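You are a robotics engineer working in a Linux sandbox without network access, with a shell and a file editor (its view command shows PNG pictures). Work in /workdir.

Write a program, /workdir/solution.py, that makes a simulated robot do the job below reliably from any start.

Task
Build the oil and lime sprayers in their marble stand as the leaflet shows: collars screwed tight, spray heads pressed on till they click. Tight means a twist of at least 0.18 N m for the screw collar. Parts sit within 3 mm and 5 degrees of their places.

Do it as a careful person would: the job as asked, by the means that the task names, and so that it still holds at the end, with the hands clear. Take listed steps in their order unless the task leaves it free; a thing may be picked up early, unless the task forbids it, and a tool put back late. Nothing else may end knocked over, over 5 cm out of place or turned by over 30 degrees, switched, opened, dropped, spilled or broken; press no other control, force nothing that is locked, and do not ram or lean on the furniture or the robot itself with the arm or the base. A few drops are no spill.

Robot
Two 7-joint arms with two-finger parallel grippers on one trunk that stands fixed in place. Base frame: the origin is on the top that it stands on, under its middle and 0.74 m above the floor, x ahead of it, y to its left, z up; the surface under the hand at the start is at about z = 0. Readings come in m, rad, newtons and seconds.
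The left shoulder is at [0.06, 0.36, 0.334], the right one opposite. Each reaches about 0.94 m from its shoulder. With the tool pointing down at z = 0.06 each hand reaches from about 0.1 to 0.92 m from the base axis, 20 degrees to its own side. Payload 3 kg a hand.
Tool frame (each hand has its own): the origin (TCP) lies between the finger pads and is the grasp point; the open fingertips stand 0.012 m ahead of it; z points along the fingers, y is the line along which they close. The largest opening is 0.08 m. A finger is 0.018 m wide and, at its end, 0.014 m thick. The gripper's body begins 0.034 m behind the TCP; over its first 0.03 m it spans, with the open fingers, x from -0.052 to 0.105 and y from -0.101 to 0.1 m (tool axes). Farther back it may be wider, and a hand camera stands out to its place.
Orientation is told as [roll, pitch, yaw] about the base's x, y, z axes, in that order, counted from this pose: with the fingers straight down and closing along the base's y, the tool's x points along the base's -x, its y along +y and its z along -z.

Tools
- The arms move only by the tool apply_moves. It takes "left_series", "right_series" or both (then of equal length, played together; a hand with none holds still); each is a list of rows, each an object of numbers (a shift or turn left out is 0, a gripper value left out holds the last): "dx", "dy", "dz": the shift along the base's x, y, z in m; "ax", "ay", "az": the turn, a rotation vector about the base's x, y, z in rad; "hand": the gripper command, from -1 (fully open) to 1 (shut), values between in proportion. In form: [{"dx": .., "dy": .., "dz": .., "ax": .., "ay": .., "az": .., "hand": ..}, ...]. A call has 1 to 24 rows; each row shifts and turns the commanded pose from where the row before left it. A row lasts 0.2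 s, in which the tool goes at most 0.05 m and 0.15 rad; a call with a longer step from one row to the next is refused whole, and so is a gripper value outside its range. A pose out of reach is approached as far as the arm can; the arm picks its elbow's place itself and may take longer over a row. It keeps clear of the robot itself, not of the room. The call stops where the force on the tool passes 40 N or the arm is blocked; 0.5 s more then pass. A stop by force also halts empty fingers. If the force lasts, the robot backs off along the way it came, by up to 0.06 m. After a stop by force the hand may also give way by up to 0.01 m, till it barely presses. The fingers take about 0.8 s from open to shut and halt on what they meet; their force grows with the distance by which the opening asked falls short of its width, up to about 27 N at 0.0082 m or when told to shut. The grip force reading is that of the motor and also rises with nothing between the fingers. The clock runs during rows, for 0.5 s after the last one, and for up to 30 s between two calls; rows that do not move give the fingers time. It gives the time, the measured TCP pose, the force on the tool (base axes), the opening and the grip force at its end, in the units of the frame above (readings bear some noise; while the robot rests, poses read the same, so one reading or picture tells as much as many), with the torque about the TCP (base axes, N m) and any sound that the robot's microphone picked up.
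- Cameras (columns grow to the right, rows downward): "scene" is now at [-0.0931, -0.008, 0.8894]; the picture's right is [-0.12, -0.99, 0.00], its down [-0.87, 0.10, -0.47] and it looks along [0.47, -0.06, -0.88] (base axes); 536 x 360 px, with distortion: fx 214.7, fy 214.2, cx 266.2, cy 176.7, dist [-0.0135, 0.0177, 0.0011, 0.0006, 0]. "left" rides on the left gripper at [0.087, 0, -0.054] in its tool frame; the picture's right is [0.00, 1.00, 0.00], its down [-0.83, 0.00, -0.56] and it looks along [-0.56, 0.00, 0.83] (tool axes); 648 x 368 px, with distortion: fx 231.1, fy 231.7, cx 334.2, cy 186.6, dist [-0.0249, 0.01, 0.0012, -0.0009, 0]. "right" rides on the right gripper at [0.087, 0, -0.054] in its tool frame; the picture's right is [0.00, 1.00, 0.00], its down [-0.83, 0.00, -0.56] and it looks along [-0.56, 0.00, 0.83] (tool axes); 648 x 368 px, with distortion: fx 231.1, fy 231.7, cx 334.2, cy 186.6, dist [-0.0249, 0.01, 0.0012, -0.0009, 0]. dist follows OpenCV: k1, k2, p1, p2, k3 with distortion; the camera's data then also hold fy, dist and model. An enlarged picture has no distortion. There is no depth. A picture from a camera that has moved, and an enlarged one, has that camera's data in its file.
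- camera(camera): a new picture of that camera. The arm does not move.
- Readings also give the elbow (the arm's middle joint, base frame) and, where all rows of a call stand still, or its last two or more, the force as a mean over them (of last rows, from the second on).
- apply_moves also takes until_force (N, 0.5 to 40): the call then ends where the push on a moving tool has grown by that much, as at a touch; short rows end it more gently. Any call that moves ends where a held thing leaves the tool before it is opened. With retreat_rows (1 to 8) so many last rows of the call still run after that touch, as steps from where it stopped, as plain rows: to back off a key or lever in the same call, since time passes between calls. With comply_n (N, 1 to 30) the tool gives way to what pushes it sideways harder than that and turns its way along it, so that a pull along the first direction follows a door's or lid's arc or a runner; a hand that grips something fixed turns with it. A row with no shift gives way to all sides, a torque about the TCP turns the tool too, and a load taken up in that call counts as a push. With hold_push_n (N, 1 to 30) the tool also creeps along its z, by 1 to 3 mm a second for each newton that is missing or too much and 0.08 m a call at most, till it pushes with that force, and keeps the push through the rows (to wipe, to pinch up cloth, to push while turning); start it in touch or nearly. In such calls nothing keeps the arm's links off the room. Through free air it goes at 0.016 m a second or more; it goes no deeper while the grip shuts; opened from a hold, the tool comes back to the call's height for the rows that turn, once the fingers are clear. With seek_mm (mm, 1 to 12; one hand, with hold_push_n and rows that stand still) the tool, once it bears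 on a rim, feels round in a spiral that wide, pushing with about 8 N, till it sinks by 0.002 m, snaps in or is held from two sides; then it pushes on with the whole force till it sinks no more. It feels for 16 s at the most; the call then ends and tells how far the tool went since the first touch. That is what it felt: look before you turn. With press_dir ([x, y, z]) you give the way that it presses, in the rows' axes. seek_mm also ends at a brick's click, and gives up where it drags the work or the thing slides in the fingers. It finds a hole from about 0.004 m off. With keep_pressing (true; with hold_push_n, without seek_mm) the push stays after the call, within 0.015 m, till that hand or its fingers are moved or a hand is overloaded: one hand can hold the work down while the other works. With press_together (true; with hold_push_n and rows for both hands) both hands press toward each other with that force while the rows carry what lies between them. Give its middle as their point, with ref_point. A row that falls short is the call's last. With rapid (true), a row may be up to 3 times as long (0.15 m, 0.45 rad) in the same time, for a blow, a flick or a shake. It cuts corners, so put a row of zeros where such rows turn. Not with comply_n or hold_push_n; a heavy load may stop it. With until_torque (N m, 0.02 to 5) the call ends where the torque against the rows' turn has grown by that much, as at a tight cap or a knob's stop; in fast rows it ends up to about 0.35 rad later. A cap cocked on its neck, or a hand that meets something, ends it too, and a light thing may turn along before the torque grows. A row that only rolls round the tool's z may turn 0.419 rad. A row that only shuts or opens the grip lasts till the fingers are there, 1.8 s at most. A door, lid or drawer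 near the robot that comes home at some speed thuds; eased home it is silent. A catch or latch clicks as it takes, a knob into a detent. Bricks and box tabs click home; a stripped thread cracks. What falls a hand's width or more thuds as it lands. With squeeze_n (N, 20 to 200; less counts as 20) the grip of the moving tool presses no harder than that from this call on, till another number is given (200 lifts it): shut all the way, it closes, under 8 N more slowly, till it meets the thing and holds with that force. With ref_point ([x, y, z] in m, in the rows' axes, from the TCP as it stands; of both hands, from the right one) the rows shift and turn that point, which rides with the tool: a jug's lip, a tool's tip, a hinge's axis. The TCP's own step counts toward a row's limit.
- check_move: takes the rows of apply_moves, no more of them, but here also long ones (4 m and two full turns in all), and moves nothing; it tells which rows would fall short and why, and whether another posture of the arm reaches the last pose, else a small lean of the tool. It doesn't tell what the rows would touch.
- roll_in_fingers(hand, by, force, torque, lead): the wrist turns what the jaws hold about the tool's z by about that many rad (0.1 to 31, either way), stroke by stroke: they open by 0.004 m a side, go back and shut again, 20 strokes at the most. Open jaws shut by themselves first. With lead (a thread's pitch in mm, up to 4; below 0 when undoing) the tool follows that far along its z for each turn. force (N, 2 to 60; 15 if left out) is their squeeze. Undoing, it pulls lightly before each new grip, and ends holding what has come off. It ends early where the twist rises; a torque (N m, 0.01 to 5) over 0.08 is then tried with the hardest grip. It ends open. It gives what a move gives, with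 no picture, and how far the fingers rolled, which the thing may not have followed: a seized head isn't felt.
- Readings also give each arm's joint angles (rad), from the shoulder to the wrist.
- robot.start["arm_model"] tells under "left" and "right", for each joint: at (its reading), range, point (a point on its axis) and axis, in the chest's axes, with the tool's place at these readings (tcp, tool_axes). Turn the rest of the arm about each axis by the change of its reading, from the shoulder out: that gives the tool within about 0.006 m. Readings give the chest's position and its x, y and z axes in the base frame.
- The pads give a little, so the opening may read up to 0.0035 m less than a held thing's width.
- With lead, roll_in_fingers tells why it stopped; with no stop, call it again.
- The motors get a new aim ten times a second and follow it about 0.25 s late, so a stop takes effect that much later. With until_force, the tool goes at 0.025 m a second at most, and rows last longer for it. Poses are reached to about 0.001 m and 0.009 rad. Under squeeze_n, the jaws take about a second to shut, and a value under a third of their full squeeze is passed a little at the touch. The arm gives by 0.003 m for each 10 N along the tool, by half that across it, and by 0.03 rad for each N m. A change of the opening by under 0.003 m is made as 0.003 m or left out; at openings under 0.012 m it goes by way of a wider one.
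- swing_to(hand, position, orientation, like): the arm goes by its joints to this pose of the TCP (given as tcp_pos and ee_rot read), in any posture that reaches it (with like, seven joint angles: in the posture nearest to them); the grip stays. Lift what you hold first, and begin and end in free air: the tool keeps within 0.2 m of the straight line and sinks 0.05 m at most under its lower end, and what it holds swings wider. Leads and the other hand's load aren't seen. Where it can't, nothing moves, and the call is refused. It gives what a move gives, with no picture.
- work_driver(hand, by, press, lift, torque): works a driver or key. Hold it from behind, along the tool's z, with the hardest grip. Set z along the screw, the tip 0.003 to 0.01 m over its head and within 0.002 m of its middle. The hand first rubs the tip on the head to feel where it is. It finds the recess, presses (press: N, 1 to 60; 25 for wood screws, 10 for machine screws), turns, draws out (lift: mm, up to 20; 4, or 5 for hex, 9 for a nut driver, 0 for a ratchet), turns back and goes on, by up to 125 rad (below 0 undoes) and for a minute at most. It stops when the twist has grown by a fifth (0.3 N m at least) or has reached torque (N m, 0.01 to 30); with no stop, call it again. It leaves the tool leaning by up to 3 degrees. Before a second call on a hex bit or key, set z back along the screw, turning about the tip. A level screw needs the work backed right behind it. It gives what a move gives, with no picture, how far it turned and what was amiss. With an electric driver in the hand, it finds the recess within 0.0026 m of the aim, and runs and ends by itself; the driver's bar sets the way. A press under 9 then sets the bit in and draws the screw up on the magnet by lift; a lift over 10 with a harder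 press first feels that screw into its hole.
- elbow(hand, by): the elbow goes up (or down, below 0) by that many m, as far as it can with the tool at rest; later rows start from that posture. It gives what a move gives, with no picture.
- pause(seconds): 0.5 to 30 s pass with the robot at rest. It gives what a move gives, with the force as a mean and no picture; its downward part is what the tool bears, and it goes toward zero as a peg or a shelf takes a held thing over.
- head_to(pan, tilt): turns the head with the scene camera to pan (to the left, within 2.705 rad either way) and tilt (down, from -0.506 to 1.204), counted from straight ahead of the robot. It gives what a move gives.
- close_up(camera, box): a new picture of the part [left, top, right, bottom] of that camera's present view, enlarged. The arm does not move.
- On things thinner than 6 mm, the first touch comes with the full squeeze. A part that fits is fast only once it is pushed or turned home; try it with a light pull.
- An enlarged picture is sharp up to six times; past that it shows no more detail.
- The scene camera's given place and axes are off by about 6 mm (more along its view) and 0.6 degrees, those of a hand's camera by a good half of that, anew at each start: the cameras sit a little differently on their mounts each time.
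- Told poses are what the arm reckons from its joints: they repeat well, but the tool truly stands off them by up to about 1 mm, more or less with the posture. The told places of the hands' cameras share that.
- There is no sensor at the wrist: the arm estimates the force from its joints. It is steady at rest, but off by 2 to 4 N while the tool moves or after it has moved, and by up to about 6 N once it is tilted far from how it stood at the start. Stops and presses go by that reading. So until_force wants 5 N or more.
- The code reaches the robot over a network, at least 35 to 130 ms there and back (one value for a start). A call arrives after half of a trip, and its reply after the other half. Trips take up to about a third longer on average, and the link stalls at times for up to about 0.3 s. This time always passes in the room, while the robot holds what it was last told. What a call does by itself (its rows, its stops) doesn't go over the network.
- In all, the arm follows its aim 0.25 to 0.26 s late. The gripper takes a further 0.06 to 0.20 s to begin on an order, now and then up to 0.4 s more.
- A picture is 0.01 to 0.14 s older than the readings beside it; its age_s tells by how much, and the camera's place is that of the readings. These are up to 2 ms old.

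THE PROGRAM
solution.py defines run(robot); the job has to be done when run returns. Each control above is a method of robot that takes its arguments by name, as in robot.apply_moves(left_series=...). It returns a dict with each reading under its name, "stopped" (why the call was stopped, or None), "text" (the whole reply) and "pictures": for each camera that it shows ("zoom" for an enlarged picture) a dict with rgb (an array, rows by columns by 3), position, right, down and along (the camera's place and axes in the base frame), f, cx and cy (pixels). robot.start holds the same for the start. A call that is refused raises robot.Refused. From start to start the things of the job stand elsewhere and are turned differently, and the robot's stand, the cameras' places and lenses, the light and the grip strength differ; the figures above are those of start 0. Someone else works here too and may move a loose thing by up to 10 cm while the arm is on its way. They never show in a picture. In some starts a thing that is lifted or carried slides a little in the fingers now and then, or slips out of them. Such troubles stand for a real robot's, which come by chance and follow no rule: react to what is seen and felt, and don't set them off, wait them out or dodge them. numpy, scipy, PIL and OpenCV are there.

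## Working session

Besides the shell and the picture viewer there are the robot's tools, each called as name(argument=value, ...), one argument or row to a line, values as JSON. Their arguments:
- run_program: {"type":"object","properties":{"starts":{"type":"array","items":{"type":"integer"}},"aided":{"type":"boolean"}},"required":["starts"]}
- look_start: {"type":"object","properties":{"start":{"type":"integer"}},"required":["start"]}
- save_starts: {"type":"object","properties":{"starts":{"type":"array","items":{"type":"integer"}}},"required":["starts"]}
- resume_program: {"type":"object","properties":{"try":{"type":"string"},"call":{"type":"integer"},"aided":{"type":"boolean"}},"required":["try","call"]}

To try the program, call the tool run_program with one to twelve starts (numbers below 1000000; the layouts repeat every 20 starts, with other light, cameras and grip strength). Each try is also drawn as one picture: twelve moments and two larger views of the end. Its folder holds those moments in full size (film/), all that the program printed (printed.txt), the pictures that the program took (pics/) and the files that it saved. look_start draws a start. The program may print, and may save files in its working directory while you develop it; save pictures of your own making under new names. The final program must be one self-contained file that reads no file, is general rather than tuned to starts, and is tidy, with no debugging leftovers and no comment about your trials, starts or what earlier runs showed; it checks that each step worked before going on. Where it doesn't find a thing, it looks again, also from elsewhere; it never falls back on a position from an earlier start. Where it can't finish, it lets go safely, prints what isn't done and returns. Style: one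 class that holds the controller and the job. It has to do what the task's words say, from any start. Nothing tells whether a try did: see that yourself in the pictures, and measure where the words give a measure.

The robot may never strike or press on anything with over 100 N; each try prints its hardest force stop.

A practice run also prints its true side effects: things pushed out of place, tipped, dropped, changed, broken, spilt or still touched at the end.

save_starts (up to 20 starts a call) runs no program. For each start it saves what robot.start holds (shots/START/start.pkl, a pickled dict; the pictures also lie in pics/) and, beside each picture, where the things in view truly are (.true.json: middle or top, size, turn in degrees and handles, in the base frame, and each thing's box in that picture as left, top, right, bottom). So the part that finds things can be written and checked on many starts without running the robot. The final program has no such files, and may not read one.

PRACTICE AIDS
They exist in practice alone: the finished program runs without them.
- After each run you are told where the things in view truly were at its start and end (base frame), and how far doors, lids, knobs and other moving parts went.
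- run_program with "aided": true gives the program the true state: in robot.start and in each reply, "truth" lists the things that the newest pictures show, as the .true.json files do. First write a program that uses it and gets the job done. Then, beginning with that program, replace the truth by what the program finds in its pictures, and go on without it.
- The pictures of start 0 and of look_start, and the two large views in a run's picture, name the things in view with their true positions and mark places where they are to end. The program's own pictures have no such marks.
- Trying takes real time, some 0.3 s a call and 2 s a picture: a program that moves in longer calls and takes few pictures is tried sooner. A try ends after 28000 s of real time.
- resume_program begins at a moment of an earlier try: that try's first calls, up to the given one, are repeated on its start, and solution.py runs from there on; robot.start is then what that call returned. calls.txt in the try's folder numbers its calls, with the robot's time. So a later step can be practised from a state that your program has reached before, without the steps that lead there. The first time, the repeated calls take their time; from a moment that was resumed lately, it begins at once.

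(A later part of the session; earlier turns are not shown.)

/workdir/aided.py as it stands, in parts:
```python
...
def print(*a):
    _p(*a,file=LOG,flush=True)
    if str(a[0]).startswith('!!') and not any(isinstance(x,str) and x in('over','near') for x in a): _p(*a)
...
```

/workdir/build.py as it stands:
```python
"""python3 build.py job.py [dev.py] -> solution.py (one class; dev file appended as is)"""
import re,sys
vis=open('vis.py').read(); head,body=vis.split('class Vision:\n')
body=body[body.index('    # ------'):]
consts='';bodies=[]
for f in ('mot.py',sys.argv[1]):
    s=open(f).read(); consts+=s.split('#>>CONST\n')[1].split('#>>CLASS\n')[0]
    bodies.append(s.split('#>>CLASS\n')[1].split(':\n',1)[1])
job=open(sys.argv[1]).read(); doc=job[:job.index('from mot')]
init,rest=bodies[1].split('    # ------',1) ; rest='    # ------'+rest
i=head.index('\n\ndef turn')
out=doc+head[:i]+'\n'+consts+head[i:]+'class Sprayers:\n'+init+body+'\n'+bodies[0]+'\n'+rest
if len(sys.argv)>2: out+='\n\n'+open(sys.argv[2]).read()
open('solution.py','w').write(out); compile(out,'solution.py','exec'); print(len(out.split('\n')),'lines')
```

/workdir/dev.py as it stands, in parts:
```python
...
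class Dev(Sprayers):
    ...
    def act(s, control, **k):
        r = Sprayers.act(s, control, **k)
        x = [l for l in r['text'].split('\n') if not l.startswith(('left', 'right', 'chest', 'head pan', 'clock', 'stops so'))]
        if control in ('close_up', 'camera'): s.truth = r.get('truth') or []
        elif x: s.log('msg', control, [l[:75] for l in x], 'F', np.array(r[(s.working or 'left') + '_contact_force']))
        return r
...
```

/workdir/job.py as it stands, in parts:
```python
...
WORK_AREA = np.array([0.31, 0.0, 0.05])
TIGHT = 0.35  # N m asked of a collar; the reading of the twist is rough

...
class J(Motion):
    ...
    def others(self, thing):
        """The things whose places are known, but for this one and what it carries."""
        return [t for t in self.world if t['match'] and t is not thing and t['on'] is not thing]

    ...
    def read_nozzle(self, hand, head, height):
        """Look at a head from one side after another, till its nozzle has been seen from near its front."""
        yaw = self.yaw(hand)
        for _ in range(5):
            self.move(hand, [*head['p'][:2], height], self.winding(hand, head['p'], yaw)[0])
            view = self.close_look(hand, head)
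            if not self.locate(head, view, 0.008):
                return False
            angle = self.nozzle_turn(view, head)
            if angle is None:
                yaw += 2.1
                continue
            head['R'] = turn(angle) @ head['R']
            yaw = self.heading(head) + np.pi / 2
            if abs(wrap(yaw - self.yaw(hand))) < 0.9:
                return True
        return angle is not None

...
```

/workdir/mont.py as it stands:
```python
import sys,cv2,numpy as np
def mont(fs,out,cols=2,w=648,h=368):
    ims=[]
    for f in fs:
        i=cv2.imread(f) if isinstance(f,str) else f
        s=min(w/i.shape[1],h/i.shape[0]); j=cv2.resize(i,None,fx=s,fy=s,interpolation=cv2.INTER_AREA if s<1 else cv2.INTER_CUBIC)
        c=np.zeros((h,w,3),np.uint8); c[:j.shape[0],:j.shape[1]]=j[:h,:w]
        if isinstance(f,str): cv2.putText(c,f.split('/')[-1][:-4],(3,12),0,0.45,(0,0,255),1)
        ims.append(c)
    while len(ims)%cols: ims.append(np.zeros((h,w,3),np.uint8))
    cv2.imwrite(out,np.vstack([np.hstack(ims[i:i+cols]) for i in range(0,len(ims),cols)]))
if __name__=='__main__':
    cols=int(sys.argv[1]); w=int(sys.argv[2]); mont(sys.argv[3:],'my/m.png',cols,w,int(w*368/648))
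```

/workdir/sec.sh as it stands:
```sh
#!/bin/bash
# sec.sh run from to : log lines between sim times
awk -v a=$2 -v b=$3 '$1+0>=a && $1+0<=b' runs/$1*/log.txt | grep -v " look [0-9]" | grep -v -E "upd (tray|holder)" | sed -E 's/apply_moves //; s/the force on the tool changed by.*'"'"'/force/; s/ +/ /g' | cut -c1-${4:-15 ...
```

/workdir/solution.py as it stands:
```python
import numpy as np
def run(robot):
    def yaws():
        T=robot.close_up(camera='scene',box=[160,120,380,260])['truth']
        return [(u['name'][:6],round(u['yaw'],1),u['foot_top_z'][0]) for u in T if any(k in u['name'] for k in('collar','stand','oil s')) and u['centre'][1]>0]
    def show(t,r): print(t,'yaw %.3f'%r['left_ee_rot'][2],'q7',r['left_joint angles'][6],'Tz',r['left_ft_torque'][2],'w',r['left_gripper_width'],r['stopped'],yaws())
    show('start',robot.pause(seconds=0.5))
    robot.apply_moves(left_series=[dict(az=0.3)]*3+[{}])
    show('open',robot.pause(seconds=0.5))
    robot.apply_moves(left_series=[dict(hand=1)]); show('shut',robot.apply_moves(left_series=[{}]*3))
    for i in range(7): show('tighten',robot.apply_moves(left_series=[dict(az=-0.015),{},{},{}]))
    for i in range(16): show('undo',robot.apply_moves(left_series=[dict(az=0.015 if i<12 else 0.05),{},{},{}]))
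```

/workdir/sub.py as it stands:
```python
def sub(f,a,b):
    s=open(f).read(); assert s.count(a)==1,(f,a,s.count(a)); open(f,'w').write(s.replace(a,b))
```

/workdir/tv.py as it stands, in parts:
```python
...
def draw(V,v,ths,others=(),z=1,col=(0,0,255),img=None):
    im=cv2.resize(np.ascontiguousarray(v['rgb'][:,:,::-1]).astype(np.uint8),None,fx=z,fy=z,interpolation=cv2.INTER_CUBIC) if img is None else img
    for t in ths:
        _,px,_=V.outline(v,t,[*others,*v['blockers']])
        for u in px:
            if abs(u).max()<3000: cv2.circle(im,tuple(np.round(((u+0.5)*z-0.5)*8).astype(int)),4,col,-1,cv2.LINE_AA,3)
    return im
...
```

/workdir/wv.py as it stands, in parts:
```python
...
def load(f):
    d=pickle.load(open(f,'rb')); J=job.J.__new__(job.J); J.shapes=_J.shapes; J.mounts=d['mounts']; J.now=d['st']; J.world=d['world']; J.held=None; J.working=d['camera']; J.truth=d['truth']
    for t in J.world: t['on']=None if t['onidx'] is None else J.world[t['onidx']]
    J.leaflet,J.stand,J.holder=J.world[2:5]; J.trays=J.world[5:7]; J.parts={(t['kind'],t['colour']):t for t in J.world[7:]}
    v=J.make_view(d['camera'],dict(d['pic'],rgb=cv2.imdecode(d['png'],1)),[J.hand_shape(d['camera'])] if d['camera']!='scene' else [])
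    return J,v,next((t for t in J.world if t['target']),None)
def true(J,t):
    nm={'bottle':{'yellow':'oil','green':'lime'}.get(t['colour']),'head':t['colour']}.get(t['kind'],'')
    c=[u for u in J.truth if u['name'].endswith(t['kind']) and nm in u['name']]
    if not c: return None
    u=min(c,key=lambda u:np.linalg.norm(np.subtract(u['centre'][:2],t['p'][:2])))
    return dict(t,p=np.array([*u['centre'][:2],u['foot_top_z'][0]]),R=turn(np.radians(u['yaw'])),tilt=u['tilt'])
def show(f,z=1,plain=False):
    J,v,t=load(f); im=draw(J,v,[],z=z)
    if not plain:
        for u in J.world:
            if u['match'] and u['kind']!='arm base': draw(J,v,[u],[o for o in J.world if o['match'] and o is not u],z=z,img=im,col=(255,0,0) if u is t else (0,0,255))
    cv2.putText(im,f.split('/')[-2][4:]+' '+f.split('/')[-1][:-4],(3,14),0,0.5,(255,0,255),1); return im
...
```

```bash
cd /workdir && head -11 runs/026_start46/printed.txt | cut -c1-150; grep -n "snap\|press" runs/023_start46/log.txt | head -3; sed -n '225,262p' runs/023_start46/calls.txt | tr '\n' ';'
```

```text
start yaw -2.855 q7 -2.105 Tz 0.21 w 0.0504 None [('marble', -16.0, 0.0), ('oil sp', -105.0, 0.008), ('screw ', -87.0, 0.101)]
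open yaw -1.957 q7 -1.232 Tz 0.03 w 0.0504 None [('marble', -16.0, 0.0), ('oil sp', -105.0, 0.008), ('screw ', -87.0, 0.101)]
shut yaw -1.957 q7 -1.232 Tz 0.02 w 0.0329 None [('marble', -16.0, 0.0), ('oil sp', -105.0, 0.008), ('screw ', -87.0, 0.101)]
tighten yaw -1.971 q7 -1.241 Tz -0.09 w 0.0329 None [('marble', -16.0, 0.0), ('oil sp', -106.0, 0.008), ('screw ', -87.0, 0.101)]
tighten yaw -1.986 q7 -1.258 Tz 0.12 w 0.0329 None [('marble', -16.0, 0.0), ('oil sp', -107.0, 0.008), ('screw ', -88.0, 0.101)]
tighten yaw -1.998 q7 -1.271 Tz 0.29 w 0.0329 None [('marble', -16.0, 0.0), ('oil sp', -108.0, 0.008), ('screw ', -89.0, 0.101)]
tighten yaw -2.004 q7 -1.274 Tz 0.46 w 0.0329 None [('marble', -16.0, 0.0), ('oil sp', -108.0, 0.008), ('screw ', -89.0, 0.101)]
tighten yaw -2.018 q7 -1.286 Tz 0.48 w 0.0331 None [('marble', -16.0, 0.0), ('oil sp', -108.0, 0.008), ('screw ', -90.0, 0.101)]
tighten yaw -2.033 q7 -1.3 Tz 0.44 w 0.0331 None [('marble', -16.0, 0.0), ('oil sp', -108.0, 0.008), ('screw ', -90.0, 0.101)]
tighten yaw -2.047 q7 -1.312 Tz 0.56 w 0.0331 None [('marble', -16.0, 0.0), ('oil sp', -108.0, 0.008), ('screw ', -90.0, 0.101)]
undo yaw -2.045 q7 -1.316 Tz 0.1 w 0.0331 None [('marble', -16.0, 0.0), ('oil sp', -108.0, 0.008), ('screw ', -90.0, 0.101)]
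225: 527.2  msg apply_moves ['heard: snap'] F [-1.4 -6.4 24.6]
226: 527.2 press True foot [309.2 123.2 130.8]
264: 582.0  msg apply_moves ['heard: snap'] F [-1.8 -3.6 19.8]
225 471.4 s check_move;226 471.5 s check_move;227 476.8 s apply_moves;228 476.9 s close_up;229 478.2 s apply_moves;230 478.4 s close_up;231 481.3 s apply_moves;232 481.4 s close_up;233 481.6 s check_move;234 481.8 s check_move;235 483.0 s apply_moves;236 485.6 s apply_moves;237 487.6 s apply_moves;238 487.8 s close_up;239 488.9 s apply_moves;240 490.5 s apply_moves;241 491.5 s apply_moves;242 494.5 s apply_moves;243 494.7 s close_up;244 498.0 s apply_moves;245 498.2 s close_up;246 498.4 s close_up;247 499.4 s apply_moves;248 499.6 s close_up;249 500.6 s apply_moves;250 501.7 s apply_moves;251 502.7 s apply_moves;252 503.7 s apply_moves;253 504.9 s apply_moves;254 522.7 s apply_moves;255 523.8 s apply_moves;256 524.8 s apply_moves;257 527.2 s apply_moves;258 529.1 s apply_moves;259 531.0 s apply_moves;260 532.5 s apply_moves;261 532.6 s close_up;262 532.9 s close_up;
```

```bash
cd /workdir && python3 - <<'EOF'
from sub import sub
sub('job.py',"""        for _ in range(5):
            reply = self.act('roll_in_fingers', hand=hand, by=24, force=60, torque=TIGHT, lead=3)""","""        for torque in TIGHT:
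            reply = self.act('roll_in_fingers', hand=hand, by=24, force=60, torque=torque, lead=3)""")
sub('job.py',"TIGHT = 0.35  # N m asked of a collar; the reading of the twist is rough","TIGHT = (0.35, 0.35, 0.35, 0.3, 0.27)  # N m asked of a collar in turn: well over 0.18, as the reading is rough")
EOF
python3 build.py job.py dev.py
```

```text
1080 lines
```

run_program(
  starts=[47,48,49,50,51,52,53,54,55,56],
  aided=true,
)

```text
start 47: the program ran to its end; ended at 122 s after 81 calls; force stops 0; side effects: none; picture: runs/027_start47/film.png
truly, at the start (base frame, m): marble stand middle [0.343, -0.035, 0.015], turned 77.0 degrees; oil sprayer bottle middle [0.365, 0.22, 0.056], turned -90.0 degrees; spray pump middle [0.372, -0.216, 0.074], turned -89.0 degrees; lime juice bottle middle [0.365, 0.13, 0.056], turned -90.0 degrees; spray pump middle [0.372, -0.288, 0.074], turned -89.0 degrees; screw collar middle [0.282, -0.213, 0.012], turned -89.0 degrees; yellow spray head middle [0.277, 0.135, 0.013], turned -90.0 degrees; screw collar middle [0.283, -0.293, 0.012], turned -89.0 degrees; green spray head middle [0.277, 0.215, 0.013], turned -90.0 degrees; sprayer leaflet middle [0.564, -0.048, 0.133], turned -94.0 degrees; pump holder middle [0.372, -0.252, 0.056], turned -89.0 degrees; black tray middle [0.327, -0.252, 0.007], turned -89.0 degrees; orange napkin middle [0.464, -0.475, 0.019], its own corners [[0.527, -0.44, 0.018], [0.559, -0.561, 0.021], [0.444, -0.595, 0.001], [0.387, -0.37, 0.001]], 38% lying open; grey tray middle [0.325, 0.175, 0.007], turned -90.0 degrees
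truly, at the end (base frame, m): marble stand middle [0.343, -0.035, 0.015], turned 77.0 degrees; oil sprayer bottle middle [0.365, 0.22, 0.056], turned -90.0 degrees; spray pump middle [0.372, -0.216, 0.074], turned -89.0 degrees; lime juice bottle middle [0.365, 0.13, 0.056], turned -90.0 degrees; spray pump middle [0.372, -0.288, 0.074], turned -89.0 degrees; screw collar middle [0.282, -0.213, 0.012], turned -89.0 degrees; yellow spray head middle [0.277, 0.135, 0.013], turned -90.0 degrees; screw collar middle [0.283, -0.293, 0.012], turned -89.0 degrees; green spray head middle [0.277, 0.215, 0.013], turned -90.0 degrees
77 bottle look_round; 81 bottle look_round; 89 bottle look_round; 93 bottle look_round; 102 bottle look_round; 105 bottle look_round; 114 bottle look_round; 122 bottle look_round; Stopped: could not take hold of the bottle.
Not done: oil bottle, lime bottle, oil pump, lime pump, oil collar, lime collar, oil head, lime head.

start 48: the program ran to its end; ended at 586 s after 305 calls; force stops 0; side effects: none; picture: runs/027_start48/film.png
truly, at the start (base frame, m): marble stand middle [0.352, 0.016, 0.015], turned -74.0 degrees; oil sprayer bottle middle [0.365, 0.27, 0.056], turned -90.0 degrees; spray pump middle [0.372, -0.152, 0.074], turned -91.0 degrees; lime juice bottle middle [0.365, 0.18, 0.056], turned -90.0 degrees; spray pump middle [0.37, -0.224, 0.074], turned -91.0 degrees; screw collar middle [0.282, -0.145, 0.012], turned -91.0 degrees; yellow spray head middle [0.277, 0.185, 0.013], turned -90.0 degrees; screw collar middle [0.28, -0.225, 0.012], turned -91.0 degrees; green spray head middle [0.277, 0.265, 0.013], turned -90.0 degrees; sprayer leaflet middle [0.574, 0.094, 0.133], turned -87.0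 degrees; pump holder middle [0.371, -0.188, 0.056], turned -91.0 degrees; grey tray middle [0.325, 0.225, 0.007], turned -90.0 degrees; black tray middle [0.326, -0.186, 0.007], turned -91.0 degrees; orange napkin middle [0.464, -0.425, 0.019], its own corners [[0.526, -0.39, 0.018], [0.559, -0.511, 0.021], [0.444, -0.545, 0.001], [0.387, -0.32, 0.001]], 38% lying open
truly, at the end (base frame, m): marble stand middle [0.351, 0.016, 0.015], turned -74.0 degrees; oil sprayer bottle middle [0.341, 0.051, 0.06], turned -163.0 degrees; spray pump middle [0.342, 0.051, 0.079], turned -73.0 degrees; lime juice bottle middle [0.362, -0.02, 0.06], turned -73.0 degrees; spray pump middle [0.362, -0.02, 0.079], turned 18.0 degrees; screw collar middle [0.341, 0.051, 0.109], turned -133.0 degrees; yellow spray head middle [0.342, 0.051, 0.139], turned -72.0 degrees; screw collar middle [0.362, -0.02, 0.109], turned -111.0 degrees; green spray head middle [0.362, -0.02, 0.139], turned -75.0 degrees

start 49: the program ran to its end; ended at 534 s after 282 calls; force stops 0; side effects: none; picture: runs/027_start49/film.png
truly, at the start (base frame, m): marble stand middle [0.371, -0.003, 0.015], turned 68.0 degrees; oil sprayer bottle middle [0.361, 0.256, 0.056], turned -88.0 degrees; spray pump middle [0.37, -0.169, 0.074], turned -90.0 degrees; lime juice bottle middle [0.364, 0.166, 0.056], turned -88.0 degrees; spray pump middle [0.37, -0.241, 0.074], turned -90.0 degrees; screw collar middle [0.28, -0.165, 0.012], turned -90.0 degrees; screw collar middle [0.28, -0.245, 0.012], turned -90.0 degrees; green spray head middle [0.273, 0.248, 0.013], turned -88.0 degrees; sprayer leaflet middle [0.564, -0.004, 0.133], turned -88.0 degrees; pump holder middle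 [0.37, -0.205, 0.056], turned -90.0 degrees; grey tray middle [0.322, 0.21, 0.007], turned -88.0 degrees; black tray middle [0.325, -0.205, 0.007], turned -90.0 degrees; orange napkin middle [0.464, -0.425, 0.019], its own corners [[0.526, -0.39, 0.018], [0.559, -0.511, 0.021], [0.444, -0.545, 0.001], [0.387, -0.32, 0.001]], 38% lying open
truly, at the end (base frame, m): marble stand middle [0.371, -0.003, 0.015], turned 67.0 degrees; oil sprayer bottle middle [0.356, -0.037, 0.06], turned -112.0 degrees; spray pump middle [0.386, 0.031, 0.079], turned 157.0 degrees; lime juice bottle middle [0.386, 0.031, 0.06], turned -111.0 degrees; spray pump middle [0.356, -0.037, 0.079], turned -114.0 degrees; screw collar middle [0.356, -0.037, 0.109], turned -91.0 degrees; yellow spray head middle [0.356, -0.037, 0.139], turned 69.0 degrees; screw collar middle [0.386, 0.031, 0.109], turned 174.0 degrees; green spray head middle [0.386, 0.031, 0.139], turned 69.0 degrees

start 50: the program ran to its end; ended at 397 s after 220 calls; force stops 0; side effects: none; picture: runs/027_start50/film.png
truly, at the start (base frame, m): marble stand middle [0.297, 0.01, 0.015], turned 136.0 degrees; oil sprayer bottle middle [0.364, 0.261, 0.056], turned -95.0 degrees; spray pump middle [0.371, -0.152, 0.074], turned -92.0 degrees; lime juice bottle middle [0.356, 0.171, 0.056], turned -95.0 degrees; spray pump middle [0.368, -0.224, 0.074], turned -92.0 degrees; screw collar middle [0.281, -0.144, 0.012], turned -92.0 degrees; yellow spray head middle [0.269, 0.183, 0.013], turned -95.0 degrees; screw collar middle [0.278, -0.224, 0.012], turned -92.0 degrees; green spray head middle [0.276, 0.263, 0.013], turned -95.0 degrees; pump holder middle [0.369, -0.188, 0.056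], turned -92.0 degrees; sprayer leaflet middle [0.566, -0.017, 0.133], turned -89.0 degrees; orange napkin middle [0.464, -0.425, 0.019], its own corners [[0.526, -0.39, 0.018], [0.559, -0.511, 0.021], [0.444, -0.545, 0.001], [0.387, -0.32, 0.001]], 38% lying open; black tray middle [0.324, -0.186, 0.007], turned -92.0 degrees; grey tray middle [0.32, 0.219, 0.007], turned -95.0 degrees
truly, at the end (base frame, m): marble stand middle [0.297, 0.01, 0.015], turned 135.0 degrees; oil sprayer bottle middle [0.323, -0.016, 0.06], turned -44.0 degrees; spray pump middle [0.271, 0.035, 0.079], turned -42.0 degrees; lime juice bottle middle [0.271, 0.036, 0.06], turned -135.0 degrees; spray pump middle [0.323, -0.015, 0.079], turned -128.0 degrees; screw collar middle [0.277, -0.239, 0.012], turned -90.0 degrees; yellow spray head middle [0.269, 0.183, 0.013], turned -95.0 degrees; screw collar middle [0.323, -0.016, 0.109], turned 74.0 degrees; green spray head middle [0.276, 0.263, 0.013], turned -95.0 degrees
88 bottle check_grip; 88 bottle carry; 390 collar look_round; Stopped: no hand can get at the collar.
Not done: lime collar, oil head, lime head.

start 51: the program ran to its end; ended at 630 s after 337 calls; force stops 0; side effects: none; picture: runs/027_start51/film.png
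truly, at the start (base frame, m): marble stand middle [0.355, 0.049, 0.015], turned -19.0 degrees; oil sprayer bottle middle [0.365, 0.27, 0.056], turned -90.0 degrees; spray pump middle [0.366, -0.169, 0.074], turned -91.0 degrees; lime juice bottle middle [0.365, 0.18, 0.056], turned -90.0 degrees; spray pump middle [0.365, -0.241, 0.074], turned -91.0 degrees; screw collar middle [0.276, -0.163, 0.012], turned -91.0 degrees; yellow spray head middle [0.277, 0.185, 0.013], turned -90.0 degrees; screw collar middle [0.275, -0.243, 0.012], turned -91.0 degrees; green spray head middle [0.277, 0.265, 0.013], turned -90.0 degrees; sprayer leaflet middle [0.577, 0.005, 0.133], turned -96.0 degrees; grey tray middle [0.325, 0.225, 0.007], turned -90.0 degrees; orange napkin middle [0.464, -0.425, 0.019], its own corners [[0.526, -0.39, 0.018], [0.559, -0.511, 0.021], [0.444, -0.545, 0.001], [0.387, -0.32, 0.001]], 38% lying open; pump holder middle [0.365, -0.205, 0.056], turned -91.0 degrees; black tray middle [0.32, -0.204, 0.007], turned -91.0 degrees
truly, at the end (base frame, m): marble stand middle [0.354, 0.049, 0.015], turned -20.0 degrees; oil sprayer bottle middle [0.32, 0.062, 0.06], turned 160.0 degrees; lime juice bottle middle [0.39, 0.037, 0.06], turned -110.0 degrees; spray pump middle [0.39, 0.037, 0.079], turned -135.0 degrees; screw collar middle [0.39, 0.037, 0.109], turned 90.0 degrees; yellow spray head middle [0.32, 0.063, 0.139], turned -17.0 degrees; screw collar middle [0.32, 0.062, 0.109], turned -97.0 degrees; green spray head middle [0.39, 0.037, 0.139], turned -20.0 degrees
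553 head look_round;

start 52: the program ran to its end; ended at 677 s after 345 calls; force stops 0; side effects: none; picture: runs/027_start52/film.png
truly, at the start (base frame, m): marble stand middle [0.314, -0.088, 0.015], turned 52.0 degrees; oil sprayer bottle middle [0.365, 0.17, 0.056], turned -90.0 degrees; spray pump middle [0.363, -0.265, 0.074], turned -92.0 degrees; lime juice bottle middle [0.365, 0.08, 0.056], turned -90.0 degrees; spray pump middle [0.36, -0.337, 0.074], turned -92.0 degrees; screw collar middle [0.273, -0.257, 0.012], turned -92.0 degrees; yellow spray head middle [0.277, 0.085, 0.013], turned -90.0 degrees; screw collar middle [0.27, -0.337, 0.012], turned -92.0 degrees; green spray head middle [0.277, 0.165, 0.013], turned -90.0 degrees; sprayer leaflet middle [0.559, -0.018, 0.133], turned -92.0 degrees; pump holder middle [0.361, -0.301, 0.056], turned -92.0 degrees; orange napkin middle [0.464, -0.525, 0.019], its own corners [[0.526, -0.49, 0.018], [0.559, -0.611, 0.021], [0.444, -0.645, 0.001], [0.387, -0.42, 0.001]], 38% lying open; black tray middle [0.317, -0.299, 0.007], turned -92.0 degrees; grey tray middle [0.325, 0.125, 0.007], turned -90.0 degrees
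truly, at the end (base frame, m): marble stand middle [0.314, -0.088, 0.015], turned 52.0 degrees; oil sprayer bottle middle [0.291, -0.117, 0.06], turned -127.0 degrees; spray pump middle [0.337, -0.058, 0.079], turned 142.0 degrees; lime juice bottle middle [0.337, -0.059, 0.06], turned -37.0 degrees; spray pump middle [0.291, -0.117, 0.079], turned -130.0 degrees; screw collar middle [0.291, -0.117, 0.109], turned -101.0 degrees; yellow spray head middle [0.291, -0.117, 0.139], turned 53.0 degrees; screw collar middle [0.337, -0.059, 0.109], turned 165.0 degrees; green spray head middle [0.337, -0.058, 0.139], turned 53.0 degrees
505 head look_round; 517 head look_round; 528 head look_round; 540 head look_round; 552 head look_round;

start 53: the program ran to its end; ended at 647 s after 350 calls; force stops 0; side effects: none; picture: runs/027_start53/film.png
truly, at the start (base frame, m): marble stand middle [0.27, 0.07, 0.015], turned 167.0 degrees; oil sprayer bottle middle [0.315, 0.32, 0.056], turned -90.0 degrees; spray pump middle [0.317, -0.111, 0.074], turned -94.0 degrees; lime juice bottle middle [0.315, 0.23, 0.056], turned -90.0 degrees; spray pump middle [0.312, -0.183, 0.074], turned -94.0 degrees; screw collar middle [0.228, -0.101, 0.012], turned -94.0 degrees; yellow spray head middle [0.227, 0.235, 0.013], turned -90.0 degrees; screw collar middle [0.222, -0.18, 0.012], turned -94.0 degrees; green spray head middle [0.227, 0.315, 0.013], turned -90.0 degrees; sprayer leaflet middle [0.524, 0.064, 0.133], turned -86.0 degrees; pump holder middle [0.315, -0.147, 0.056], turned -94.0 degrees; black tray middle [0.27, -0.144, 0.007], turned -94.0 degrees; orange napkin middle [0.414, -0.375, 0.019], its own corners [[0.476, -0.34, 0.018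], [0.509, -0.461, 0.021], [0.394, -0.495, 0.001], [0.337, -0.27, 0.001]], 38% lying open; grey tray middle [0.275, 0.275, 0.007], turned -90.0 degrees
truly, at the end (base frame, m): marble stand middle [0.269, 0.069, 0.015], turned 167.0 degrees; oil sprayer bottle middle [0.306, 0.061, 0.06], turned -12.0 degrees; spray pump middle [0.234, 0.078, 0.079], turned -80.0 degrees; lime juice bottle middle [0.234, 0.078, 0.06], turned -103.0 degrees; spray pump middle [0.306, 0.061, 0.079], turned -106.0 degrees; screw collar middle [0.306, 0.061, 0.109], turned 107.0 degrees; yellow spray head middle [0.306, 0.061, 0.139], turned 168.0 degrees; screw collar middle [0.234, 0.078, 0.109], turned -85.0 degrees; green spray head middle [0.234, 0.078, 0.139], turned 168.0 degrees

start 54: the program ran to its end; ended at 595 s after 311 calls; force stops 0; side effects: none; picture: runs/027_start54/film.png
truly, at the start (base frame, m): marble stand middle [0.36, 0.036, 0.015], turned -173.0 degrees; oil sprayer bottle middle [0.361, 0.261, 0.056], turned -92.0 degrees; spray pump middle [0.364, -0.151, 0.074], turned -93.0 degrees; lime juice bottle middle [0.357, 0.171, 0.056], turned -92.0 degrees; spray pump middle [0.36, -0.223, 0.074], turned -93.0 degrees; screw collar middle [0.274, -0.142, 0.012], turned -93.0 degrees; yellow spray head middle [0.269, 0.18, 0.013], turned -92.0 degrees; screw collar middle [0.27, -0.221, 0.012], turned -93.0 degrees; green spray head middle [0.272, 0.26, 0.013], turned -92.0 degrees; sprayer leaflet middle [0.572, -0.031, 0.133], turned -92.0 degrees; pump holder middle [0.362, -0.187, 0.056], turned -93.0 degrees; grey tray middle [0.319, 0.218, 0.007], turned -92.0 degrees; black tray middle [0.317, -0.184, 0.007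], turned -93.0 degrees; orange napkin middle [0.464, -0.425, 0.019], its own corners [[0.526, -0.39, 0.018], [0.559, -0.511, 0.021], [0.444, -0.545, 0.001], [0.387, -0.32, 0.001]], 38% lying open
truly, at the end (base frame, m): marble stand middle [0.36, 0.037, 0.015], turned -173.0 degrees; oil sprayer bottle middle [0.397, 0.041, 0.06], turned 6.0 degrees; spray pump middle [0.323, 0.033, 0.079], turned -83.0 degrees; lime juice bottle middle [0.323, 0.033, 0.06], turned -83.0 degrees; spray pump middle [0.396, 0.042, 0.079], turned -82.0 degrees; screw collar middle [0.397, 0.041, 0.109], turned 119.0 degrees; yellow spray head middle [0.396, 0.042, 0.139], turned -177.0 degrees; screw collar middle [0.323, 0.033, 0.109], turned -65.0 degrees; green spray head middle [0.323, 0.033, 0.139], turned -176.0 degrees

start 55: the program ran to its end; ended at 107 s after 51 calls; force stops 0; side effects: none; picture: runs/027_start55/film.png
truly, at the start (base frame, m): marble stand middle [0.358, 0.031, 0.015], turned -128.0 degrees; oil sprayer bottle middle [0.365, 0.27, 0.056], turned -90.0 degrees; spray pump middle [0.357, -0.17, 0.074], turned -90.0 degrees; lime juice bottle middle [0.365, 0.18, 0.056], turned -90.0 degrees; spray pump middle [0.357, -0.242, 0.074], turned -90.0 degrees; screw collar middle [0.267, -0.166, 0.012], turned -90.0 degrees; yellow spray head middle [0.277, 0.185, 0.013], turned -90.0 degrees; screw collar middle [0.267, -0.246, 0.012], turned -90.0 degrees; green spray head middle [0.277, 0.265, 0.013], turned -90.0 degrees; pump holder middle [0.357, -0.206, 0.056], turned -90.0 degrees; sprayer leaflet middle [0.577, 0.04, 0.133], turned -89.0 degrees; orange napkin middle [0.464, -0.425, 0.019], its own corners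 [[0.526, -0.39, 0.018], [0.559, -0.511, 0.021], [0.444, -0.545, 0.001], [0.387, -0.32, 0.001]], 38% lying open; black tray middle [0.312, -0.206, 0.007], turned -90.0 degrees; grey tray middle [0.325, 0.225, 0.007], turned -90.0 degrees
truly, at the end (base frame, m): marble stand middle [0.358, 0.031, 0.015], turned -128.0 degrees; oil sprayer bottle middle [0.365, 0.27, 0.056], turned -90.0 degrees; spray pump middle [0.357, -0.17, 0.074], turned -90.0 degrees; lime juice bottle middle [0.365, 0.18, 0.056], turned -90.0 degrees; spray pump middle [0.357, -0.242, 0.074], turned -90.0 degrees; screw collar middle [0.267, -0.166, 0.012], turned -90.0 degrees; yellow spray head middle [0.277, 0.185, 0.013], turned -90.0 degrees; screw collar middle [0.267, -0.246, 0.012], turned -90.0 degrees; green spray head middle [0.277, 0.265, 0.013], turned -90.0 degrees
Stopped: could not measure the left camera on the stand.
Not done: oil bottle, lime bottle, oil pump, lime pump, oil collar, lime collar, oil head, lime head.

start 56: the program ran to its end; ended at 194 s after 89 calls; force stops 0; side effects: none; picture: runs/027_start56/film.png
truly, at the start (base frame, m): marble stand middle [0.35, -0.099, 0.015], turned 150.0 degrees; oil sprayer bottle middle [0.352, 0.15, 0.056], turned -81.0 degrees; spray pump middle [0.371, -0.269, 0.074], turned -98.0 degrees; lime juice bottle middle [0.367, 0.061, 0.056], turned -81.0 degrees; spray pump middle [0.361, -0.34, 0.074], turned -98.0 degrees; screw collar middle [0.282, -0.253, 0.012], turned -98.0 degrees; yellow spray head middle [0.279, 0.052, 0.013], turned -81.0 degrees; screw collar middle [0.271, -0.332, 0.012], turned -98.0 degrees; green spray head middle [0.266, 0.131, 0.013], turned -81.0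 degrees; sprayer leaflet middle [0.578, -0.07, 0.133], turned -87.0 degrees; pump holder middle [0.366, -0.304, 0.056], turned -98.0 degrees; orange napkin middle [0.464, -0.525, 0.019], its own corners [[0.527, -0.49, 0.018], [0.559, -0.611, 0.021], [0.444, -0.645, 0.001], [0.387, -0.42, 0.001]], 38% lying open; black tray middle [0.321, -0.298, 0.007], turned -98.0 degrees; grey tray middle [0.32, 0.099, 0.007], turned -81.0 degrees
truly, at the end (base frame, m): marble stand middle [0.351, -0.099, 0.015], turned 150.0 degrees; oil sprayer bottle middle [0.363, 0.143, 0.056], turned 149.0 degrees; spray pump middle [0.371, -0.269, 0.074], turned -98.0 degrees; lime juice bottle middle [0.367, 0.061, 0.056], turned -81.0 degrees; spray pump middle [0.361, -0.34, 0.074], turned -98.0 degrees; screw collar middle [0.282, -0.253, 0.012], turned -98.0 degrees; yellow spray head middle [0.279, 0.052, 0.013], turned -81.0 degrees; screw collar middle [0.271, -0.332, 0.012], turned -98.0 degrees; green spray head middle [0.266, 0.131, 0.013], turned -81.0 degrees
72 bottle look_round; 116 bottle insert; 143 bottle insert; 169 bottle insert; Stopped: the bottle would not go home.
Not done: oil bottle, lime bottle, oil pump, lime pump, oil collar, lime collar, oil head, lime head.
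```

```bash
cd /workdir; ./sec.sh 027_start47 0 82 140; echo; ./sec.sh 027_start55 0 60 140; echo; ./sec.sh 027_start56 55 120 160; echo; ./sec.sh 027_start50 370 400 140; ls runs/027_start47/w* | head -18 | xargs -n1 basename | tr '\n' ' '
```

```text
 8.5 upd leaflet/- at [562.7 -57.5 0. ] -94deg m0.82
 8.5 upd stand/- at [339.6 -44.3 0. ] 77deg m0.70 ERR [-3.4 -9.3 0. ] -0.2
 8.5 upd bottle/y at [ 383.5 -409.7 4. ] -37deg m0.50 ERR [ 18.5 -629.7 0. ] -37.5
 8.5 upd bottle/g at [362.9 122. 4. ] -1deg m0.53 ERR [-2.1 -8. 0. ] -1.3
 8.5 upd collar/y at [ 277.5 -222.3 4. ] 0deg m0.76 ERR [-4.5 -9.3 0. ] 
 8.5 upd collar/g at [ 278. -302.9 4. ] 0deg m0.75 ERR [-5. -9.9 0. ] 
 8.5 upd head/y at [274.1 127.7 4. ] 0deg m0.57 ERR [-2.9 -7.3 0. ] 90.0
 8.5 upd head/g at [274.3 208. 4. ] 0deg m0.59 ERR [-2.7 -7. 0. ] 90.0
 8.5 search None 
 35.6 upd stand/- at [341.6 -35.2 0. ] 77deg m0.76 ERR [-1.4 -0.2 0. ] -0.2
 35.6 calibrate [2. 9. 0.] mount [ 1.4 3. -9.7] [-0.3 -0. -0.1]
 62.1 upd stand/- at [342.3 -35.7 0. ] 77deg m0.76 ERR [-0.7 -0.7 0. ] -0.5
 62.1 calibrate [ 0.6 -0.5 -0. ] mount [-2. 2.1 -1. ] [-0.3 0.2 0.3]
 62.1 survey None 
 62.1 ==== bottle yellow
 69.7 plan right 0.92 0.00
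 72.8 NOT LOCATED bottle/y at [ 385.5 -400.6 4. ] -37deg m0.50 ERR [ 20.5 -620.6 0. ] -37.5 (0.015,)
 72.8 NOT LOCATED bottle/y at [ 385.5 -400.6 4. ] -37deg m0.50 ERR [ 20.5 -620.6 0. ] -37.5 (0.11, 3.141592653589793)
 77.1 upd bottle/y at [ 385.6 -400.8 4. ] -37deg m0.50 ERR [ 20.6 -620.8 0. ] -37.3
 77.1 search None 
 77.1 !! look_round False 
 77.1 plan right 0.92 0.00
 80.7 NOT LOCATED bottle/y at [ 385.6 -400.8 4. ] -37deg m0.50 ERR [ 20.6 -620.8 0. ] -37.3 (0.015,)
 80.7 upd bottle/y at [ 362.1 -470. 4. ] 6deg m0.47 ERR [ -2.9 -690. 0. ] 5.9
 80.7 !! look_round False 
 80.7 plan right 1.67 0.00

 7.2 upd leaflet/- at [570.5 36.2 0. ] -90deg m0.79
 7.2 upd stand/- at [348.3 27.1 0. ] -128deg m0.66 ERR [-9.7 -3.9 0. ] -0.3
 7.2 upd bottle/y at [357.2 267.8 4. ] 1deg m0.46 ERR [-7.8 -2.2 0. ] 0.5
 7.2 upd bottle/g at [356.8 177.3 4. ] -1deg m0.53 ERR [-8.2 -2.7 0. ] -0.9
 7.2 upd collar/y at [ 255.4 -170.2 4. ] 0deg m0.80 ERR [-11.6 -4.2 0. ] 
 7.2 upd collar/g at [ 254.9 -251. 4. ] 0deg m0.78 ERR [-12.1 -5. 0. ] 
 7.2 upd head/y at [268.3 183.3 4. ] 0deg m0.60 ERR [-8.7 -1.7 0. ] 90.0
 7.2 upd head/g at [268.7 263.5 4. ] 0deg m0.57 ERR [-8.3 -1.5 0. ] 90.0
 7.2 search None 
 46.3 upd stand/- at [348.4 27.2 0. ] -128deg m0.67 ERR [-9.6 -3.8 0. ] -0.3
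 46.3 search None 

 60.6 upd stand/- at [350.9 -98.8 0. ] 151deg m0.78 ERR [0.9 0.2 0. ] 0.7
 60.6 calibrate [ 0.3 -0.2 0. ] mount [ 2.4 2.7 -0.1] [-0.3 0.2 -0.6]
 60.6 survey None 
 60.6 ==== bottle yellow
 60.6 plan right 2.39 -0.00
 65.2 NOT LOCATED bottle/y at [ 384.3 -447.7 4. ] 47deg m0.46 ERR [ 32.3 -597.7 -0. ] 38.0 (0.015,)
 65.2 NOT LOCATED bottle/y at [ 384.3 -447.7 4. ] 47deg m0.46 ERR [ 32.3 -597.7 -0. ] 38.0 (0.11, 3.141592653589793)
 71.8 upd bottle/y at [355.9 151.4 4. ] 7deg m0.50 ERR [3.9 1.4 0. ] -1.5
 71.8 search None 
 71.8 !! look_round False 
 71.8 plan left -1.44 -6.28
 76.0 upd bottle/y at [353. 150.8 4. ] 10deg m0.75 ERR [1. 0.8 0. ] 1.2
 76.0 upd bottle/g at [367.1 62.2 4. ] 9deg m0.69 ERR [0.1 1.2 0. ] 0.2
 76.0 upd head/y at [279.4 53.1 4. ] 0deg m0.77 ERR [0.4 1.1 0. ] 81.0
 76.0 upd head/g at [266.6 131.9 4. ] 0deg m0.90 ERR [0.6 0.9 0. ] 81.0
 76.0 look_round True 
 76.0 plan left -1.39 -6.28
 78.4 upd bottle/y at [353.1 150.4 4. ] 10deg m0.77 ERR [1.1 0.4 0. ] 0.6
 83.9 grasp held [ 0.2 -0.3 -75.1] w 44.0
 86.8 check_grip True bottle/y at [353.5 150.9 170.5] 10deg m0.80 ERR [ 0.5 -0.1 -0.5] 0.9 TILT 1 held [ 0.1 0.5 -75.7] w 44.0
 91.7 upd stand/- at [350.9 -98.3 0. ] 151deg m0.83 ERR [0.9 0.7 0. ] 0.5
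 91.7 check_grip True bottle/y at [ 377.3 -113. 162.8] -119deg m0.51 ERR [-5.7 3. -7.2] 0.6 held [ 7.1 -0. -83.1] w 44.0
 91.7 carry True 
 98.8 msg ['stopped in row 5 (left hand): force] F [-0.7 -0.1 -2.9]
 116.0 msg ['the left tool went since the first touch: [-0.0005, 0.0028, -0.0007]'] F [-2.8 -2. 5.7]
 116.0 !! insert False foot [ 383.6 -114.9 21.3]
 118.7 check_grip True bottle/y at [ 382.7 -111.9 158.9] -119deg m0.45 ERR [-7.3 5.1 -8.1] -0.4 TILT 1 held [ 8.5 -0.1 -83.8] w 44.0
 119.8 upd stand/- at [350.7 -98.4 0. ] 151deg m0.81 ERR [0.7 0.6 0. ] 0.5
 119.8 check_grip True bottle/y at [ 375.8 -113.2 159.4] -121deg m0.47 ERR [ -7.2 3.8 -11.6] -0.6 TILT 1 held [ 7. 0.2 -86.5] w 44.0
 119.8 carry True 

 370.1 upd stand/- at [296.9 10.7 0. ] 135deg m0.80 ERR [-0.1 0.7 0. ] 0.0
 370.1 upd collar/y at [323.7 -15.2 101.5] -32deg m0.81 ERR [0.7 0.8 0.5] 
 370.1 inspect True collar/y at [323.7 -15.2 101. ] -32deg m0.81 ERR [0.7 0.8 0. ] 
 370.1 ==== collar green
 378.2 plan left -0.70 -3.14
 383.2 upd collar/g at [ 281. -143.4 4. ] 0deg m0.83 ERR [ 0. 0.6 -0. ] 
 383.2 upd stand/- at [297. 10.6 0. ] 135deg m0.76 ERR [0. 0.6 0. ] 0.3
 383.2 look_round True 
 383.2 plan left -0.70 -3.14
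 386.5 NOT LOCATED collar/g at [ 281. -143.4 4. ] 0deg m0.83 ERR [ 4. 90.6 -0. ] TILT 1 (0.004, 0.05)
 386.5 plan left -0.70 -3.14
 389.8 NOT LOCATED collar/g at [ 281. -143.4 4. ] 0deg m0.83 ERR [ 4. 95.6 -0. ] (0.015,)
 389.8 upd collar/g at [ 276.8 -238.9 4. ] 0deg m0.75 ERR [-0.2 0.1 -0. ] 
 389.8 !! look_round False 
w001_survey_scene.pkl w002_search_scene.pkl w003_calibrate_left.pkl w004_calibrate_left.pkl w005_calibrate_left.pkl w006_calibrate_left.pkl w007_calibrate_left.pkl w008_calibrate_right.pkl w009_calibrate_right.pkl w010_calibrate_right.pkl w011_calibrate_right.pkl w012_calibrate_right.pkl w013_look_round_bottle.pkl w014_search_bottle.pkl w015_look_round_bottle.pkl w016_look_round_bottle.pkl w017_search_bottle.pkl w018_look_round_bottle.pkl 
```

```bash
cd /workdir && cat > wm.py <<'EOF'
"""python3 wm.py cols width run:n run:n ... (PLAIN=1 no overlay)"""
from wv import *
cols=int(sys.argv[1]); w=int(sys.argv[2])
fs=[]
for a in sys.argv[3:]:
    r,ns=a.split(':'); d=sorted(glob.glob('runs/*'+r))[-1]
    fs+=[glob.glob(f'{d}/w{int(n):03d}_*')[0] for n in ns.split(',')]
mont([show(f,w/648,os.environ.get('PLAIN')) for f in fs],'my/m.png',cols,w,int(w*372/648))
EOF
grep look runs/027_start56/log.txt | sed -n '13,24p' | awk '{printf $3" "}'; python3 wm.py 3 640 start47:14,18 start55:3,5 start56:18,20
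```

```text
013_look_round_bottle 014_search_bottle look_round 015_look_round_bottle True 016_graspC_bottle 017_check_gripC_bottle 018_carry_bottle 019_check_gripC_bottle 020_check_gripC_bottle 021_carry_bottle 022_check_gripC_bottle 
```

View /workdir/my/m.png

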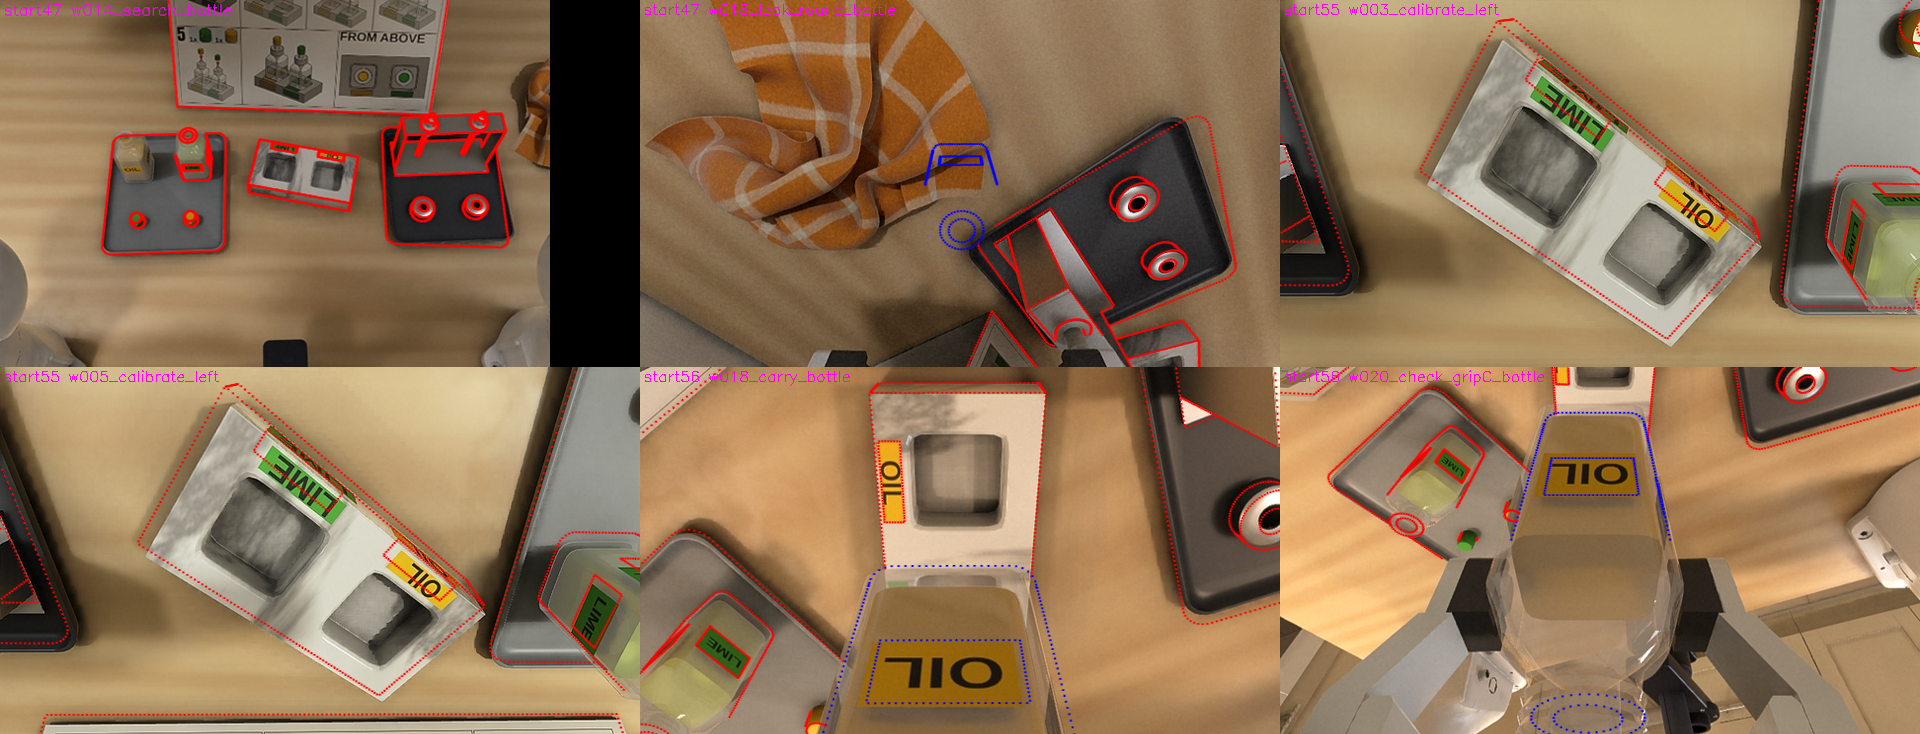

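```bash
cd /workdir && cat > t16.py <<'EOF'
from wv import *
ims=[]
for f in [glob.glob('runs/027_start56/w%03d*'%n)[0] for n in (16,17,19)]+[glob.glob('runs/027_start54/w%03d*'%n)[0] for n in (14,15,17)]:
    J,v,t=load(f); tr=true(J,t); tr['R']=t['R']
    b=J.fit(tr,[v],[.001,.001,.001,0,0,.02],J.others(t),reaches=(.5,.3))
    print(f,tr['p']*1e3,(b['p']-tr['p'])*1e3,'%.2f'%b['match'],J.mounts[v['camera']]*1e3)
    ims.append(draw(J,v,[b],J.others(t),z=1))
mont(ims,'my/m.png',3,640,364)
EOF
python3 t16.py
```

```text
runs/027_start56/w016_graspC_bottle.pkl [352. 150.   4.] [1.1 0.5 0.2] 0.78 [ 3.8  3.6  4.5  2.2 -0.7 -4.6]
runs/027_start56/w017_check_gripC_bottle.pkl [353. 151. 171.] [ 0.4 -0.  -0.4] 0.80 [ 3.8  3.6  4.5  2.2 -0.7 -4.6]
runs/027_start56/w019_check_gripC_bottle.pkl [ 383. -116.  170.] [0.4 1.  0.1] 0.68 [ 3.8  3.6  4.5  2.2 -0.7 -4.6]
runs/027_start54/w014_graspC_bottle.pkl [361. 261.   4.] [-0.7  0.4  0. ] 0.80 [-1.9 -3.4  1.5 -2.2 -0.  -4. ]
runs/027_start54/w015_check_gripC_bottle.pkl [360. 261. 169.] [-0.9  0.1  0.2] 0.75 [-1.9 -3.4  1.5 -2.2 -0.  -4. ]
runs/027_start54/w017_check_gripC_bottle.pkl [396.  42. 169.] [-0.2 -0.3  0.6] 0.79 [-1.9 -3.4  1.5 -2.2 -0.  -4. ]
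```

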